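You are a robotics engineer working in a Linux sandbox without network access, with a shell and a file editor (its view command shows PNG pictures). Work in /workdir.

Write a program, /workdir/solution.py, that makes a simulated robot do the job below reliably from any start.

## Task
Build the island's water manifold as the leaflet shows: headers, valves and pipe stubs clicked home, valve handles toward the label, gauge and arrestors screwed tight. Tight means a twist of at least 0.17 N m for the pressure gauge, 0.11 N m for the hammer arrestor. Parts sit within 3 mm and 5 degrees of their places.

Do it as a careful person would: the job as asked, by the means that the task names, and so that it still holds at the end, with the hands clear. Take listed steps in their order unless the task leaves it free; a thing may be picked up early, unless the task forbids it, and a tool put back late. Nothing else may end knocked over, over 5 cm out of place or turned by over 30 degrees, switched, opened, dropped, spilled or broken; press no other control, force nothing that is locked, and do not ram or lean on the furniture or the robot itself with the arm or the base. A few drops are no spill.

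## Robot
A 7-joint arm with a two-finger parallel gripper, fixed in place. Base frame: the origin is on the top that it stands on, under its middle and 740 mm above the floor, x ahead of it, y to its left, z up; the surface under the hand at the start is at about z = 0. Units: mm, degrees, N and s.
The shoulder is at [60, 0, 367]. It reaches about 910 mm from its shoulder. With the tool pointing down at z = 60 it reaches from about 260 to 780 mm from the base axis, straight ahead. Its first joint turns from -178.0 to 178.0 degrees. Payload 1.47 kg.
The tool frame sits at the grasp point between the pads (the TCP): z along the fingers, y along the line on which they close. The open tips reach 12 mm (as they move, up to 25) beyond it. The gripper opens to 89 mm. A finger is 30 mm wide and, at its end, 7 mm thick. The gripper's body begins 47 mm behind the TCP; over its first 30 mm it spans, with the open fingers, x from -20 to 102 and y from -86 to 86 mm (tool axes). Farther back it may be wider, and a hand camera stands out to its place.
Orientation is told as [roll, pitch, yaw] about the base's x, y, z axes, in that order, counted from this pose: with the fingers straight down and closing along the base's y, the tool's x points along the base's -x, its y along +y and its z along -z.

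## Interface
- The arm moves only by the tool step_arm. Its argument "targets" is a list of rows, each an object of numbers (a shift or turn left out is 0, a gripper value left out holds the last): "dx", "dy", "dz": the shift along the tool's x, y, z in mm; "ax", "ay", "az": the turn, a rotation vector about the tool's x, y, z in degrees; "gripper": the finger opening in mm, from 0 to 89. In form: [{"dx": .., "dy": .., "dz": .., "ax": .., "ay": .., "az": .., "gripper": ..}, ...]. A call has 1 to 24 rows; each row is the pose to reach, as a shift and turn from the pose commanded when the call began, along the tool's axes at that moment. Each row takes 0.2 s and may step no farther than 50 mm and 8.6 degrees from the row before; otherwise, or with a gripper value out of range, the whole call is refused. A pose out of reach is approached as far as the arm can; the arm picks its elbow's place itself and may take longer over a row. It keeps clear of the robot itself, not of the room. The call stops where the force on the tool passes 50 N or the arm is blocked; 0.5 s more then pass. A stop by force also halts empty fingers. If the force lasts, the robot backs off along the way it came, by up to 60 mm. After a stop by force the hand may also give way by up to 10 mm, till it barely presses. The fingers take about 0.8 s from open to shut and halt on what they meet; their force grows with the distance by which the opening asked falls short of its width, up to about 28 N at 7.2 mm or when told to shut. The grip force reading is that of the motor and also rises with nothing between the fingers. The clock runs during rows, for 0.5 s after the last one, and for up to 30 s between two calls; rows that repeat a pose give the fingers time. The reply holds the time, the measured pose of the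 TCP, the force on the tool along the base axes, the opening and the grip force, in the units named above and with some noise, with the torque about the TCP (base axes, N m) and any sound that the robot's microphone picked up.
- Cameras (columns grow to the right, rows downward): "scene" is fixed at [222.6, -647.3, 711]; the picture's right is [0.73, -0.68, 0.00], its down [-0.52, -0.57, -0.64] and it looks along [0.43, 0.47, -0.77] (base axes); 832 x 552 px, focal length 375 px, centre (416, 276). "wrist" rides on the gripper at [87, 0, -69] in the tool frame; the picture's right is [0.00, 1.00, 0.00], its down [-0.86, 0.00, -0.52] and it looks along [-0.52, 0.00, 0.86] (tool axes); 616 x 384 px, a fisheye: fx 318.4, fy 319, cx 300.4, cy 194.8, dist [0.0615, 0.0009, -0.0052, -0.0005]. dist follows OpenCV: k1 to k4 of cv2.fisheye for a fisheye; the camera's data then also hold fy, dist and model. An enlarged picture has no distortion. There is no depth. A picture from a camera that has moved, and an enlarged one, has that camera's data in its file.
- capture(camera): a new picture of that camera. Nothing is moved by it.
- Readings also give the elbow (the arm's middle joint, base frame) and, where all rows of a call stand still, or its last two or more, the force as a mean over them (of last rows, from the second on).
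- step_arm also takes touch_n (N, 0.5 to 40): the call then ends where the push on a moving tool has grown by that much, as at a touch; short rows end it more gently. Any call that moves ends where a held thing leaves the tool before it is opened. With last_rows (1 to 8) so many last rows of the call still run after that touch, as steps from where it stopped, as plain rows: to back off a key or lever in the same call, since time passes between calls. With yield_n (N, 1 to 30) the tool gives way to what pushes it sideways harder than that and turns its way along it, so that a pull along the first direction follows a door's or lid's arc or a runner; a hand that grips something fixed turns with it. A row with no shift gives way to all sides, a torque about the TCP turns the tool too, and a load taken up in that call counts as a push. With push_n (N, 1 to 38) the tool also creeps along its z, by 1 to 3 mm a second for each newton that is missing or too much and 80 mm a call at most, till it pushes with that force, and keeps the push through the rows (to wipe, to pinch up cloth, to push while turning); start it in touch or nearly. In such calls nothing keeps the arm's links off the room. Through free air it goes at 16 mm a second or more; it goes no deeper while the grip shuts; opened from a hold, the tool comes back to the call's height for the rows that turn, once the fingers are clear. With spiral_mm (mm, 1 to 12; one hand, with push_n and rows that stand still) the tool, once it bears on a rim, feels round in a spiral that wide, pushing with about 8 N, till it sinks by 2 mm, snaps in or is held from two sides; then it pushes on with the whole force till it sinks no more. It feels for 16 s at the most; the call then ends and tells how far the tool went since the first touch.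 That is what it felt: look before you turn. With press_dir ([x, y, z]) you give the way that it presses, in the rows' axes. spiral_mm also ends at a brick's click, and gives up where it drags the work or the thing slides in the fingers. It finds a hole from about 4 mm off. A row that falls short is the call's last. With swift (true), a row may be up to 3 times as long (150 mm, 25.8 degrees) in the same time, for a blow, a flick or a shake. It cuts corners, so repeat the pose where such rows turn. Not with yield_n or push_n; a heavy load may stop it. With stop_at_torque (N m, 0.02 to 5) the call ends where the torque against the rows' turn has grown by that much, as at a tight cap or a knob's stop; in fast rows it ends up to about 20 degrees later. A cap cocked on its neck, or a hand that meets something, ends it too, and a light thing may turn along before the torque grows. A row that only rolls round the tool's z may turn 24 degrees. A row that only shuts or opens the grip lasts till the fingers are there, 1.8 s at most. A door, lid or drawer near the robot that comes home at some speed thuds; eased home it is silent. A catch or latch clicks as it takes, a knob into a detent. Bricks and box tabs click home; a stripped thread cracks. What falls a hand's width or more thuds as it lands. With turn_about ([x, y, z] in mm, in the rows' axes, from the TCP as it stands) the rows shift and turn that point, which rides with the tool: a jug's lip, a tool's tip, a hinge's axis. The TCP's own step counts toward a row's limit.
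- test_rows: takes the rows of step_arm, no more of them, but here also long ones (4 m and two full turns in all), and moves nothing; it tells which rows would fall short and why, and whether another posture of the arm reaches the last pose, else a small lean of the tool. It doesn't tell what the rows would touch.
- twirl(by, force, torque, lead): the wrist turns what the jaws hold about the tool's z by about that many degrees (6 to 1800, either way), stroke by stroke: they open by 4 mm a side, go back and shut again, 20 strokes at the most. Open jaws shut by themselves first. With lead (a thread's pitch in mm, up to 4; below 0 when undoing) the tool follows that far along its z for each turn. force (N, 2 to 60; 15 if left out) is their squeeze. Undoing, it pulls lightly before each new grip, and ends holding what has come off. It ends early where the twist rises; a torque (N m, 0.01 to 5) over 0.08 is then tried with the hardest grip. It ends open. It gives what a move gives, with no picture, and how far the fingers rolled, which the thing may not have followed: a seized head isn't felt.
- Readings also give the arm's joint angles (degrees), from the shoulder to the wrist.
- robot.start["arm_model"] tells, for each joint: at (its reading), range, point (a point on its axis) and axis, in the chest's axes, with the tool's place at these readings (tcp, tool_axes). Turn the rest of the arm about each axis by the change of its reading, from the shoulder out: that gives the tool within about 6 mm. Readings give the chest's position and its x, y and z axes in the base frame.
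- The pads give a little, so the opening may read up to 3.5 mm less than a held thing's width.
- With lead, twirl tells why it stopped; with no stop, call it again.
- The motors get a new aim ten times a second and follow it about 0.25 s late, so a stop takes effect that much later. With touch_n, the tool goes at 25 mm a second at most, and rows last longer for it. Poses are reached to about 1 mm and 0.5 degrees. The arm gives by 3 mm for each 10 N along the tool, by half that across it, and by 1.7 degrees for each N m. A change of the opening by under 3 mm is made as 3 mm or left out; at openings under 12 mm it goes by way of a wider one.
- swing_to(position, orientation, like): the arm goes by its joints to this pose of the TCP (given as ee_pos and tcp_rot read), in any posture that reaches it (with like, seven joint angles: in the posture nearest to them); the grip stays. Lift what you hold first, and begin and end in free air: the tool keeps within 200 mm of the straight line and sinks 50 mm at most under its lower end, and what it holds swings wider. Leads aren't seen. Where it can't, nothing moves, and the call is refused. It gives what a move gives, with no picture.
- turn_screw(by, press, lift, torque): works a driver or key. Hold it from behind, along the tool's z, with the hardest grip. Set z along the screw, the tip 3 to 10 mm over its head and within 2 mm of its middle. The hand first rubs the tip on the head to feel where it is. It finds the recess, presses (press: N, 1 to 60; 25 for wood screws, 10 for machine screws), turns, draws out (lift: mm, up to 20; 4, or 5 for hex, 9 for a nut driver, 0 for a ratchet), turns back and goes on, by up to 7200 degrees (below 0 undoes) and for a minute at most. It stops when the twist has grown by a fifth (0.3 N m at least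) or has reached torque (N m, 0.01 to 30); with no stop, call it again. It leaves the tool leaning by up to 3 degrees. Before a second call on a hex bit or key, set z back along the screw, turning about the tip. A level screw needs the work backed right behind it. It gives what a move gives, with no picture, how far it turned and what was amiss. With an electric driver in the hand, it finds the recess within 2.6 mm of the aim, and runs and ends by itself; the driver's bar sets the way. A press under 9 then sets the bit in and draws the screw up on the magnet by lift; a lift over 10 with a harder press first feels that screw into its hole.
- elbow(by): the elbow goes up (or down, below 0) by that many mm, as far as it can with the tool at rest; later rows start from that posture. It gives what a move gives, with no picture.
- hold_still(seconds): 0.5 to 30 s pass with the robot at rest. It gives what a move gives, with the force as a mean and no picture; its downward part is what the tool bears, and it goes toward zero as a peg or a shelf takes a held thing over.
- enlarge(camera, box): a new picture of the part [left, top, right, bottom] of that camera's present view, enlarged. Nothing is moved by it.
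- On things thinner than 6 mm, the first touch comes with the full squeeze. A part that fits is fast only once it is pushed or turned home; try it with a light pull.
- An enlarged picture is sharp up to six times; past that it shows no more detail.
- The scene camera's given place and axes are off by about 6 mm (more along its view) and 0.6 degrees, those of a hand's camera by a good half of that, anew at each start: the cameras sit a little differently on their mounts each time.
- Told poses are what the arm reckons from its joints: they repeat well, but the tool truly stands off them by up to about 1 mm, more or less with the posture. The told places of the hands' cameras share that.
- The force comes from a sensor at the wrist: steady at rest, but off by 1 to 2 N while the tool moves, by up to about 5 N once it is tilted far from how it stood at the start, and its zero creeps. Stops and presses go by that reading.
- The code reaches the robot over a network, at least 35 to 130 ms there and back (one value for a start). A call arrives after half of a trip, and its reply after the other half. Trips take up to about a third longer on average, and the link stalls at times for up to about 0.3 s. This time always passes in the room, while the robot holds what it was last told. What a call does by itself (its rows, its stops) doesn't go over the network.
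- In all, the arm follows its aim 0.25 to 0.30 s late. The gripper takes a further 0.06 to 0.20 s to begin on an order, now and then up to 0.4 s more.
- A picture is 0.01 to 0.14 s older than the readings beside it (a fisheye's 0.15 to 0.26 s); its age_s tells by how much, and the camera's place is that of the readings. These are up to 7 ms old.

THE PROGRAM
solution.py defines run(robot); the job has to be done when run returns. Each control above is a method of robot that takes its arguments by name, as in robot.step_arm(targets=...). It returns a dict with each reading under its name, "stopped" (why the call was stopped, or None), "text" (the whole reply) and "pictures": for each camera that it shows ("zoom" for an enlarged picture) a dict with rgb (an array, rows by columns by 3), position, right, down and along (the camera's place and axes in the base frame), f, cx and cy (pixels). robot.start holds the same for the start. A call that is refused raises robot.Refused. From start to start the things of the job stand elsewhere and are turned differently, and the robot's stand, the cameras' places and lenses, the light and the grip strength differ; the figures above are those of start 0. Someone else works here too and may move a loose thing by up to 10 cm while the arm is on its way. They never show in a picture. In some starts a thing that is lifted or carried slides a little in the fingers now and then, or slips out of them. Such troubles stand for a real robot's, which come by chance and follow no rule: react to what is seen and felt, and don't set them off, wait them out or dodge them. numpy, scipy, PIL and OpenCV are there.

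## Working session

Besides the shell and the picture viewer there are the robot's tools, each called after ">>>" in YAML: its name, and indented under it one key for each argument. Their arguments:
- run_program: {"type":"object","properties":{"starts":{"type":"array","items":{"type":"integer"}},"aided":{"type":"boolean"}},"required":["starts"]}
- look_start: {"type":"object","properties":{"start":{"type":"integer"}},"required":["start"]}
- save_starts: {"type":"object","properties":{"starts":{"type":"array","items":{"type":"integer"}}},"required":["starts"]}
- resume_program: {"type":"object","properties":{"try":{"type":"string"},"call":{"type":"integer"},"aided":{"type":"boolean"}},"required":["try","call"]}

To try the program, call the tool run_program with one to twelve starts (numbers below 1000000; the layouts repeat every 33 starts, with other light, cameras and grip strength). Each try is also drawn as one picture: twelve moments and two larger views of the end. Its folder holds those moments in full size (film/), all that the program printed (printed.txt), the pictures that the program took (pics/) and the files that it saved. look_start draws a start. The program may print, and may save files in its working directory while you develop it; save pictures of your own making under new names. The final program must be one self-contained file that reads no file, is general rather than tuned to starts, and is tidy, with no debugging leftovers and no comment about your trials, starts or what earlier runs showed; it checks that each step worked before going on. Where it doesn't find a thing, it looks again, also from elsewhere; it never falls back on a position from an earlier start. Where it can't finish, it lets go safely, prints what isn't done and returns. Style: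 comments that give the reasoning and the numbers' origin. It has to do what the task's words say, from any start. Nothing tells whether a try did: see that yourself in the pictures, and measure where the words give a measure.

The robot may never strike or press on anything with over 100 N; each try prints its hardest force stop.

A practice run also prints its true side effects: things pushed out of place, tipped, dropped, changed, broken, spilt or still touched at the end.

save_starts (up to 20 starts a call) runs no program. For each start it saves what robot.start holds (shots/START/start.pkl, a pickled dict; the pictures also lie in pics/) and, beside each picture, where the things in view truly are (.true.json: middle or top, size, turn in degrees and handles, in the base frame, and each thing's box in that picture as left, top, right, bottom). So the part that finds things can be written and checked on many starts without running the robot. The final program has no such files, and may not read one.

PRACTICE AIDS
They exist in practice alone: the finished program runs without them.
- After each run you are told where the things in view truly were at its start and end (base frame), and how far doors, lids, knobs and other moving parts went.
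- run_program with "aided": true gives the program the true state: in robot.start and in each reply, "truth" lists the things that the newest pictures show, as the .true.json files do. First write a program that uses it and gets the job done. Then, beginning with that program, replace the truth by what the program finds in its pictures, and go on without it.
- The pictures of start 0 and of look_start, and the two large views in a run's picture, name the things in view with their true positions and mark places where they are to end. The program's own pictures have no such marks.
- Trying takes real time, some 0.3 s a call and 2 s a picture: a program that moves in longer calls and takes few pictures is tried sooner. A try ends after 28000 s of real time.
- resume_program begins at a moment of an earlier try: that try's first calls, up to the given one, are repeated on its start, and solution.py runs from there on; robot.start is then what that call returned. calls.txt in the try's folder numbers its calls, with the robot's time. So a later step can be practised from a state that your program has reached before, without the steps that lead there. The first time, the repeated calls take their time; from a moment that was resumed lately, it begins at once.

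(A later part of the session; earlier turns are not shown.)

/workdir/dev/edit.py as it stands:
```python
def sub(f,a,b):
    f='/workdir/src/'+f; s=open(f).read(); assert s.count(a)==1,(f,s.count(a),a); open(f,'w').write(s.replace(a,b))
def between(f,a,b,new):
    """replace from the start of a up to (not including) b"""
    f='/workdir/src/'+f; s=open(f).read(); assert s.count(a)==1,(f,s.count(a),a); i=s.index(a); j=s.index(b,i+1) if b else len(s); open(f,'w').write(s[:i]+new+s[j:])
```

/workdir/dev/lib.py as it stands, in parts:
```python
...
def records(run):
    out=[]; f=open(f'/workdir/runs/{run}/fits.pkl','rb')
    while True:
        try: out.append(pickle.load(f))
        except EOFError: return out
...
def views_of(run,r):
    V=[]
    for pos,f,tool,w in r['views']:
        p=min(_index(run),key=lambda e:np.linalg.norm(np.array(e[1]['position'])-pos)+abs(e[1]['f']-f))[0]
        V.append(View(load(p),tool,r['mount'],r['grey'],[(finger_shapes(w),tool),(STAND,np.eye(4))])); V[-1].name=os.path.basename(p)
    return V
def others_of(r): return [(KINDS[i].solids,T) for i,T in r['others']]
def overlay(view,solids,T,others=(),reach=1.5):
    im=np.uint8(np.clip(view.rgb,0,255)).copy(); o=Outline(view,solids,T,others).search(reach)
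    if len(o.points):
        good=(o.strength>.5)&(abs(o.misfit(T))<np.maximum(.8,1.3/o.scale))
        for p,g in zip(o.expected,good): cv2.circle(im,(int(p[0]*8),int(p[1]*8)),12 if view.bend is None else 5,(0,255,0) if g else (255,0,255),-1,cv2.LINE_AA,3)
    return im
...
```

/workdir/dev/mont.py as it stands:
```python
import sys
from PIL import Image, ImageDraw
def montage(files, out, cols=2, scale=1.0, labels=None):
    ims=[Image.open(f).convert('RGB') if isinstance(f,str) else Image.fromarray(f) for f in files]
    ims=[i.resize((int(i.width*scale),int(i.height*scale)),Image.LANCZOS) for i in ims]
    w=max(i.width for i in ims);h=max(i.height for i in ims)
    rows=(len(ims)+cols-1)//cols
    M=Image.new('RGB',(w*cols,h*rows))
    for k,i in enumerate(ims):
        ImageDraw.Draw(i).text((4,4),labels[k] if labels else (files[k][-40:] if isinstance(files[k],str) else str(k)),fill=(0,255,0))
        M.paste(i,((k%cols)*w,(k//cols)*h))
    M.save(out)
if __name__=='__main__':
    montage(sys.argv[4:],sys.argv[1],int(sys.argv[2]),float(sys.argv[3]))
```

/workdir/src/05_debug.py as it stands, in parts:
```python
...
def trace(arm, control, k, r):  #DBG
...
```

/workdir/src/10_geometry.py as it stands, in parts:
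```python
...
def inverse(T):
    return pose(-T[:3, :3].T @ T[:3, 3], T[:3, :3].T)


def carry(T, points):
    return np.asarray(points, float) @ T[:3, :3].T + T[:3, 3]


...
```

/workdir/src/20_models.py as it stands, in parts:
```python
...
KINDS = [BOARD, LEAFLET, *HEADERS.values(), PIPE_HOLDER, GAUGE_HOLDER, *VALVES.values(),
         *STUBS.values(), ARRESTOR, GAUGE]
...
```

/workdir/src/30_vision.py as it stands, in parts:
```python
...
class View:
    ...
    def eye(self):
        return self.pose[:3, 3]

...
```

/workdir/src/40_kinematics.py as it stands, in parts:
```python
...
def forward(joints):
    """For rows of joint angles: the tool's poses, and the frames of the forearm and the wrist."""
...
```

```bash
cd /workdir && cat > /tmp/t2.py <<'E'
from lib import *
import re
def rows(run):
    for l in open(f'/workdir/runs/{run}/trace.txt'):
        g=re.findall(r'\[([^\]]*)\]',l)
        v=[np.array(x.split(),float) for x in g[:5]]
        yield float(l.split()[0]),l.split()[1],'touch' in l or 'push_n' in l or 'stopped' in l,*v
A=[];B=[];E=[]
for run in ('031_start0','031_start5','031_start7'):
    R=list(rows(run))
    for a,b in zip(R,R[1:]):
        if b[1]=='step_arm' and not b[2] and abs(b[5][2]-a[5][2])>5 and np.linalg.norm(b[3]-a[3])<6:
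            q=b[7]; Ts=forward(q+np.vstack([np.zeros(7),.01*np.eye(7)]))[0]
            Jv=(Ts[1:,:3,3]-Ts[0,:3,3])/np.radians(.01); Jw=Rotation.from_matrix(Ts[1:,:3,:3]@Ts[0,:3,:3].T).as_rotvec()/np.radians(.01)
            dF=b[5]-a[5]; dM=(b[6]-a[6])*10
            tau=Jv@dF+Jw@dM; A.append((Jv*tau[:,None]).T/1e6); B.append(b[4]-a[4]); E.append((dF,q))
    # free-move landing errors
    e=np.array([(a[4],b[4]) for a,b in zip(R,R[1:]) if b[1]=='step_arm' and a[1]=='step_arm' and abs(b[5]).max()<4 and abs(a[5]).max()<4 and 0.3<np.linalg.norm(b[3]-a[3])<30 and abs(a[4]).max()<2 and abs(b[4]).max()<2 and abs(a[4]).max()>0 and abs(b[4]).max()>0])
    print(run,len(e),'sd',e[:,1].std(0),'corr',[round(np.corrcoef(e[:,0,k],e[:,1,k])[0,1],2) for k in range(3)])
A=np.array(A);B=np.array(B)
from scipy.optimize import least_squares
s=least_squares(lambda c:(A@c-B).ravel(),np.ones(7),bounds=(0,100),loss='soft_l1',f_scale=.5)
print(len(A),s.x,'res',np.median(abs(s.fun.reshape(-1,3)),0),'raw',np.median(abs(B),0))
for i in range(0,len(A),len(A)//22): print(E[i][0],B[i],A[i]@s.x,E[i][1])
E
dev/py /tmp/t2.py
```

```text
031_start0 80 sd [0.3 0.3 0.4] corr [np.float64(0.13), np.float64(0.27), np.float64(0.05)]
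031_start5 194 sd [0.3 0.4 0.3] corr [np.float64(0.1), np.float64(0.31), np.float64(-0.04)]
031_start7 173 sd [0.4 0.4 0.3] corr [np.float64(0.38), np.float64(0.27), np.float64(0.21)]
229 [0.5 4.1 0.6 0.  0.  2.9 1. ] res [0.5 0.4 1.5] raw [0.8 0.3 3.1]
[0.7 0.2 6.9] [-0.1  0.   0.6] [ 2.3 -1.4  2.4] [-32.  12.   4. 162.  21.   8.  41.]
[ 11.9  -1.8 -38.3] [ -0.2   0.4 -10.7] [-2.5  1.7 -3.6] [-32. -14.  -5. 173.  -5.  32. -78.]
[-1.4  0.6  7.4] [ 0.5 -0.2  3.4] [ 1.2 -0.7  2.5] [-31. -18.  -4. 159.  -2.  39. -53.]
[  4.8  -1.6 -18.9] [ 0.7 -0.2 -5.4] [-3.9  2.4 -4.1] [ -32.   10.    7.  167.  -13.    2. -102.]
[-1.8  1.   9.8] [ 0.8 -0.4  3.3] [ 2.  -0.9  2.9] [ -24.  -14.   -2.  165.    0.   28. -116.]
[  0.8   1.8 -21.2] [ 0.1  2.2 -5. ] [ 0.9 -0.4 -1.4] [-106.   16.   44.  154.   15.   62. -160.]
[-1.   1.1  9.6] [ 0.5 -0.2  3.5] [-0.4  0.3  0.4] [ -91.  -16.   56.  161. -153.  -31.   30.]
[-0.6  0.1  6. ] [ 1.  -0.4  3.1] [ 1.1 -0.8  2.3] [-36. -16.   0. 158.   0.  38. -56.]
[ 1.6 -2.2  7.3] [ 1.4 -0.1  2.1] [1.9 0.5 1.3] [ 18.   6.   1. 167. -15.  26.  80.]
[-2.1 -2.1 -5.7] [-0.1  0.   0.1] [-3.2 -1.7 -3.8] [ 26.  43.   1. 111. -15.  76. -97.]
[-1.4 -0.1  8. ] [0.7 0.7 2.9] [1.2 0.3 1.3] [ 15. -20.  -3. 169.  -6.  42. -72.]
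[-0.1  0.9  5.8] [1.4 0.2 3.1] [1.3 0.4 1.2] [ 15. -21.  -2. 169.  -6.  44. -72.]
[-3.1  1.6  9.1] [0.8 0.1 2.7] [0.9 0.3 1.2] [ 15. -20.  -3. 169.  -6.  42. -73.]
[-1.6 -0.9  9.1] [1.  0.3 3. ] [1.1 0.3 1.3] [ 15. -20.  -3. 169.  -6.  43. -72.]
[-0.6  0.7  6.3] [1.9 0.1 3.3] [1.4 0.4 1.3] [ 15. -21.  -2. 169.  -6.  43. -72.]
[-0.9 -0.2  6.8] [ 1.6 -0.1  3. ] [ 1.3 -0.1  1.6] [ -3. -12.  -2. 162.   7.  41. -56.]
[  7.1   1.  -28.3] [ -1.9   0.9 -10.5] [-3.8  0.1 -5.6] [ -3. -12.  -3. 162.   7.  41. -56.]
[-1.7 -0.4  7.5] [ 0.9 -0.2  3.7] [ 1.2 -0.   1.7] [ -2. -12.  -2. 161.   6.  41. -56.]
[ 0.  -0.5  6.5] [ 2.3 -0.2  2.9] [ 1.7 -0.1  1.8] [ -2. -12.  -3. 162.   7.  41. -56.]
[-1.9  0.6  5.9] [0.5 0.1 1.1] [0.6 0.1 1. ] [ -2. -12.  -2. 162.   7.  41. -56.]
[-2.1  1.3 -6. ] [0. 0. 0.] [-1.8  0.9 -3.3] [-27.  36.   2. 112.  17.  89.  12.]
[-0.7 -0.3  6.9] [0.9 0.3 3.2] [ 0.7 -0.1  1.6] [ -2. -12.   2. 152.  -2.  61.  -4.]
[-0.9 -0.2  6. ] [1.2 0.5 3. ] [1.3 0.  2.8] [  1.  -7.   3. 148.   1.  39. -62.]
```

```bash
cd /workdir && grep -c refused runs/031_start*/log.txt; grep -h refused runs/031_start*/log.txt | head -5 | cut -c1-200; for r in 031_start0 031_start5 031_start7; do echo $r; awk '/^plan/{k=$2" "$3} /  insert/{k=$2" "$3; m="grip"} /  touch/{m="press"} /  push \[/{p=$0; sub(/  push /,"",p); sub(/over lowest/,"",p); pp=q; q=p} /snap/{print "   snap",k,m,"| before:",pp,"|",q; s=1} /pushed h|pressed/{if(!s && (k m)!=last) print "   NO  ",k,m,q; last=k m; s=0}' runs/$r/log.txt; done; awk '$1>732 && $1<747' runs/031_start5/trace.txt | cut -c1-135
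```

```text
runs/031_start0/log.txt:0
runs/031_start2/log.txt:0
runs/031_start5/log.txt:0
runs/031_start7/log.txt:3
   refused [-142.7   12.    70.9  145.   -45.9   46.4  106. ] [-146.7   36.2   75.2  171.   -50.1   19.   109.1] it found no way there; nothing moved
   refused [-146.    26.1   74.   157.7  -50.7   34.3  109.7] [-146.7   36.2   75.2  171.   -50.1   19.   109.1] it found no way there; nothing moved
   refused [-145.1   28.7   74.5  164.8  -46.3   24.9  106.8] [-146.7   36.2   75.2  171.   -50.1   19.   109.1] it found no way there; nothing moved
031_start0
   snap red header grip | before: [-0.3 -3.7  1.4]  6.79 | [-0.6 -2.5  4.8]  3.99
   NO   blue header grip [-2.9  0.6 26.7]  2.20
   NO   blue header press [-9.6  2.2 43.2]  10.61
   snap red valve grip | before: [-1.3 -1.1 12.9]  8.27 | [-1.2 -1.7 17.4]  7.47
   snap red valve press | before: [-1.1  1.   7. ]  9.08 | [-2.7  2.4 15.5]  8.58
   snap red stub grip | before: [-1.7  2.5 17.5]  4.72 | [-1.9  3.3 21. ]  4.62
   snap red stub grip | before: [-1.8  1.7  8.9]  5.55 | [-2.5  3.2 16.9]  5.15
031_start5
   snap red header grip | before: [ 0.5 -0.1  1.1]  6.58 | [-0.5 -0.8  7.1]  5.28
   snap blue header grip | before: [1.8 0.4 7.9]  5.67 | [ 1.3 -0.3 16.9]  5.47
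   NO   red valve grip [-0.9 -3.2 23.6]  8.04
   NO   red valve press [-9.2  3.6 41.7]  8.65
   snap red valve press | before: [-5.4  5.  37.5]  8.55 | [-7.5  5.7 43. ]  8.55
   NO   blue valve grip [-1.8 -1.4 26.5]  -0.06
   NO   blue valve press [0.5 0.1 0.4]  -2.75
   NO   blue valve grip [-2.9 -1.8 25.7]  0.08
   NO   blue valve press [ 0.4  0.  -0.1]  -2.35
   snap red valve grip | before: [-0.9 -2.1 20.8]  7.38 | [-2.1 -3.1 22.7]  7.38
   NO   blue valve grip [-1.6 -1.9 23.7]  7.20
   snap blue valve press | before: [-0.1 -0.8  0.5]  9.05 | [-1.1  0.3 10.1]  8.95
   snap blue stub grip | before: [-1.6 -0.2 19.7]  5.10 | [-1.   0.  22.7]  5.00
   NO   blue stub press [-0.1  0.1 -0.2]  -2.55
   snap red stub grip | before: [-0.7 -0.  10.8]  5.01 | [-2.   1.7 18.6]  5.01
   snap red stub press | before: [-1.6  1.6 19.5]  5.25 | [-2.6  2.3 27.4]  5.15
   NO   blue stub grip [-0.2  0.3  0.3]  -2.58
   NO   blue stub press [-0.  -0.1  0. ]  -2.12
031_start7
   NO   blue header grip [ 0.6  0.  23.6]  5.86
   snap blue header press | before: [-1.  -0.3  9.2]  6.60 | [-4.6 -1.3 22.2]  6.40
   snap red header grip | before: [ 2.5  3.5 10.3]  5.60 | [ 1.4  2.9 16.8]  5.40
   NO   blue valve grip [ 2.  -2.  25.1]  10.44
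   NO   blue valve press [-5.6 -1.1 40.1]  9.80
   NO   blue valve grip [ 1.5 -2.4 24.1]  7.70
   NO   blue valve press [-5.9  1.1 41.2]  9.40
   snap blue valve grip | before: [ 1.4 -3.5 14.6]  9.14 | [ 0.8 -3.6 18.2]  8.74
   snap red valve grip | before: [ 0.  -1.5 22.8]  6.38 | [ 0.2 -1.8 22.8]  6.38
   snap red valve grip | before: [-0.3 -2.2 16.3]  8.09 | [-0.9 -1.9 19.3]  7.59
   snap blue stub grip | before: [-0.9 -0.   7.9]  10.58 | [-1.2 -0.3 14.2]  9.18
   snap blue stub grip | before: [-1.  -1.1  8. ]  10.27 | [-0.9 -0.7 13.8]  9.57
   snap red stub grip | before: [-2.2 -2.   9. ]  4.80 | [-3.2 -0.8 14.1]  4.50
   snap red stub grip | before: [ 0.4 -0.9  2.1]  5.62 | [-0.5 -1.1  8.1]  5.02
   snap blue stub grip | before: [-1.2 -0.5 20.5]  4.32 | [-2.2 -0.6 24.9]  3.92
732.10 hold_still   [ 316.1 -124.2  172.7] e [-0.  -0.1  0.2] F [-0.7 -0.9  1.1] M [13. -8. -2.] w 0.00 q [ -25  -19   -1  165    0   3
736.00 step_arm 20 {'touch_n': 4} [ 316.3 -124.4  152.2] e [0. 0. 0.] F [-0.3 -0.9  1.5] M [13. -3. -2.] w 0.00 q [ -25  -14   -1  166 
737.20 step_arm 3  [ 316.9 -124.3  152.3] e [0.6 0.1 3.7] F [-1.6  0.8 10.6] M [21.  3. -3.] w 0.00 q [ -25  -14   -1  166    0   28 -1
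738.50 step_arm 3  [ 319.1 -124.7  152.1] e [ 2.8 -0.4  7.1] F [-1.6  1.8 16.6] M [34.  6. -4.] w 0.00 q [ -25  -14   -1  166    0   28
739.70 step_arm 3  [ 319.7 -124.8  152. ] e [ 3.5 -0.7 10.6] F [-2.7  2.4 23.8] M [40. 11. -4.] w 0.00 q [ -25  -14   -1  166    0   28
740.90 step_arm 3  [ 320.5 -124.8  151.7] e [ 4.5 -1.  13.9] F [-5.1  3.6 33.7] M [47. 20. -6.] w 0.00 q [ -25  -14   -1  166    0   28
742.00 step_arm 2  [ 320.6 -124.9  151.6] e [ 4.9 -1.4 16.6] F [-6.1  4.1 38.6] M [50. 23. -6.] w 0.00 q [ -25  -14   -1  166    0   27
742.80 step_arm 1  [ 320.6 -125.   151.6] e [ 5.4 -1.9 17.9] F [-8.2  4.8 44.1] M [53. 31. -7.] w 0.00 q [ -25  -14   -1  166    0   28
745.00 step_arm 8  [ 315.  -122.8  147.3] e [ 0.7 -0.5  2. ] F [-0.7 -2.8  5.2] M [ 3. -7. -1.] w 0.00 q [ -25  -14    0  167   -1   27
```

```bash
cd /workdir && cat > /tmp/t3.py <<'E'
from lib import *
ims=[];lab=[]
for run,ts in (('031_start5',(850,1000)),('031_start0',(230,)),('031_start7',(730,))):
    R=[r for r in records(run) if r['tag']=='hold']
    for t in ts:
        r=min(R,key=lambda r:abs(r['t']-t)); v=views_of(run,r)[0]; k=KINDS[r['kind']]
        for T in (r['T'],r['fitted']): ims.append(overlay(v,k.solids,T,others_of(r))); lab.append(f"{run} {k} {r['t']} {r['met']:.2f}")
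montage(ims,'/tmp/a.png',4,0.7,lab)
E
dev/py /tmp/t3.py
```

```text
(no output)
```

View /tmp/a.png

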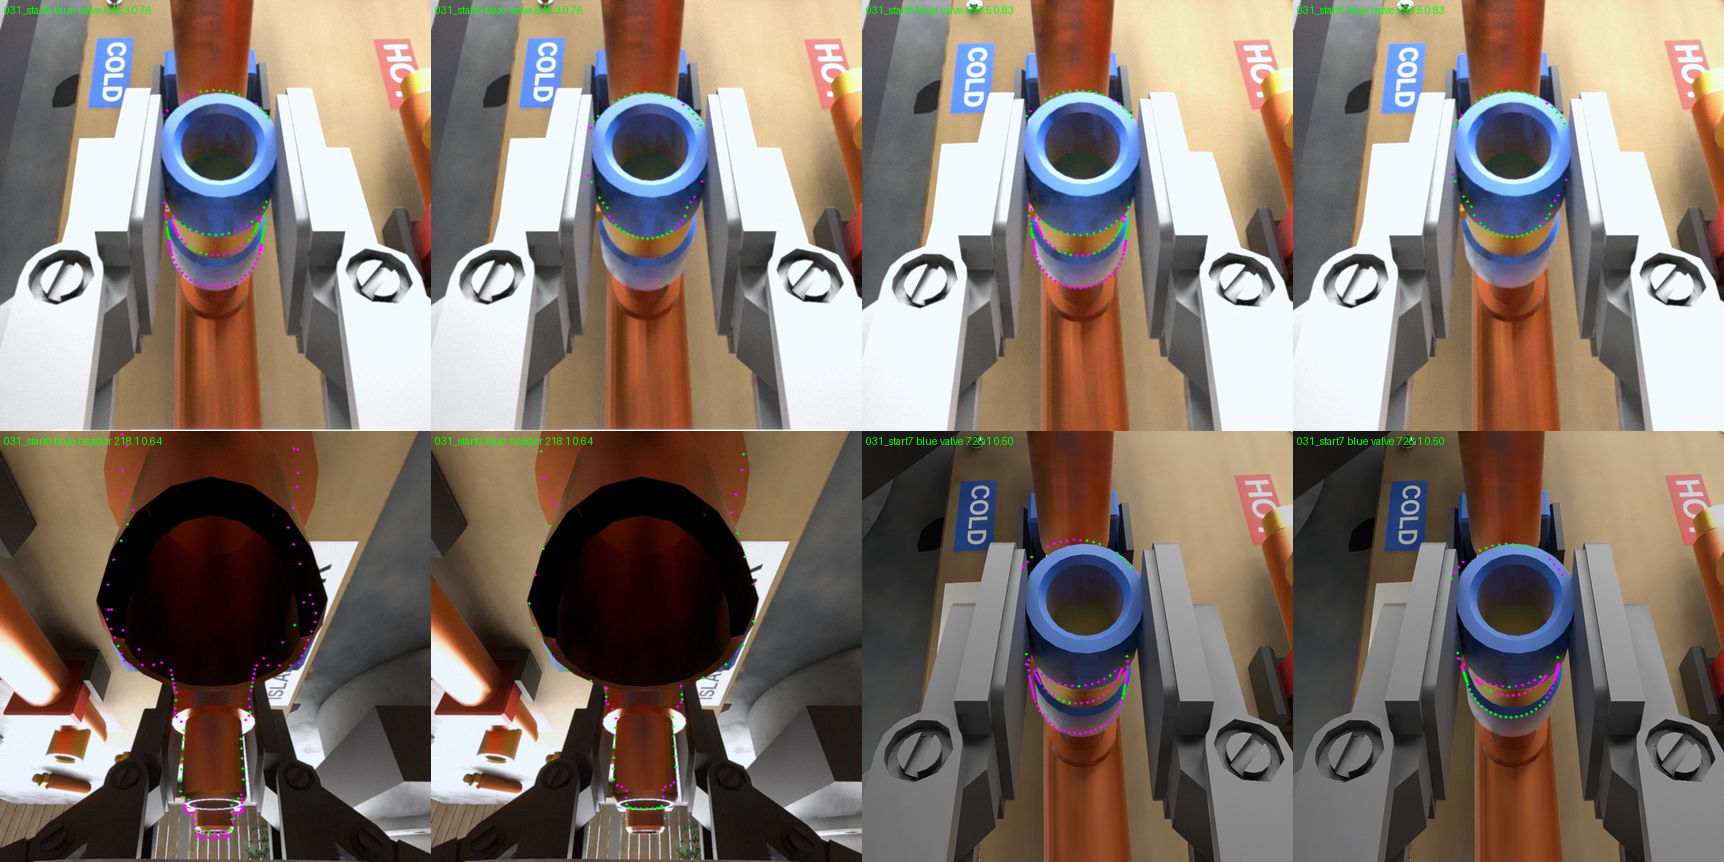

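```bash
cd /workdir
cat > /tmp/t3.py <<'E'
from lib import *
ims=[];lab=[]
for run in ('031_start0','031_start5','031_start7'):
    for r in [r for r in records(run) if r['tag']=='hold' and KINDS[r['kind']].name=='header']:
        v=views_of(run,r)[0]; k=KINDS[r['kind']]
        print(run,k,r['t'],'nearest',carry(inverse(v.pose)@r['T'],k.points)[:,2].min().round(),np.linalg.norm(carry(r['T'],k.points)-v.eye,axis=1).min().round())
        if (run,k.colour)!=('031_start0','blue'): ims.append(overlay(v,k.solids,r['T'],others_of(r))); lab.append(f"{run} {k} {r['t']} {r['met']:.2f}")
montage(ims,'/tmp/a.png',3,0.85,lab)
E
dev/py /tmp/t3.py
```

```text
031_start0 red header 150.6 nearest 40.0 51.0
031_start0 blue header 218.1 nearest 17.0 19.0
031_start5 red header 137.9 nearest 49.0 66.0
031_start5 blue header 212.9 nearest 16.0 60.0
031_start7 blue header 133.6 nearest 10.0 52.0
031_start7 red header 239.9 nearest 53.0 71.0
031_start7 red header 253.7 nearest 51.0 69.0
031_start7 red header 313.1 nearest 52.0 67.0
```

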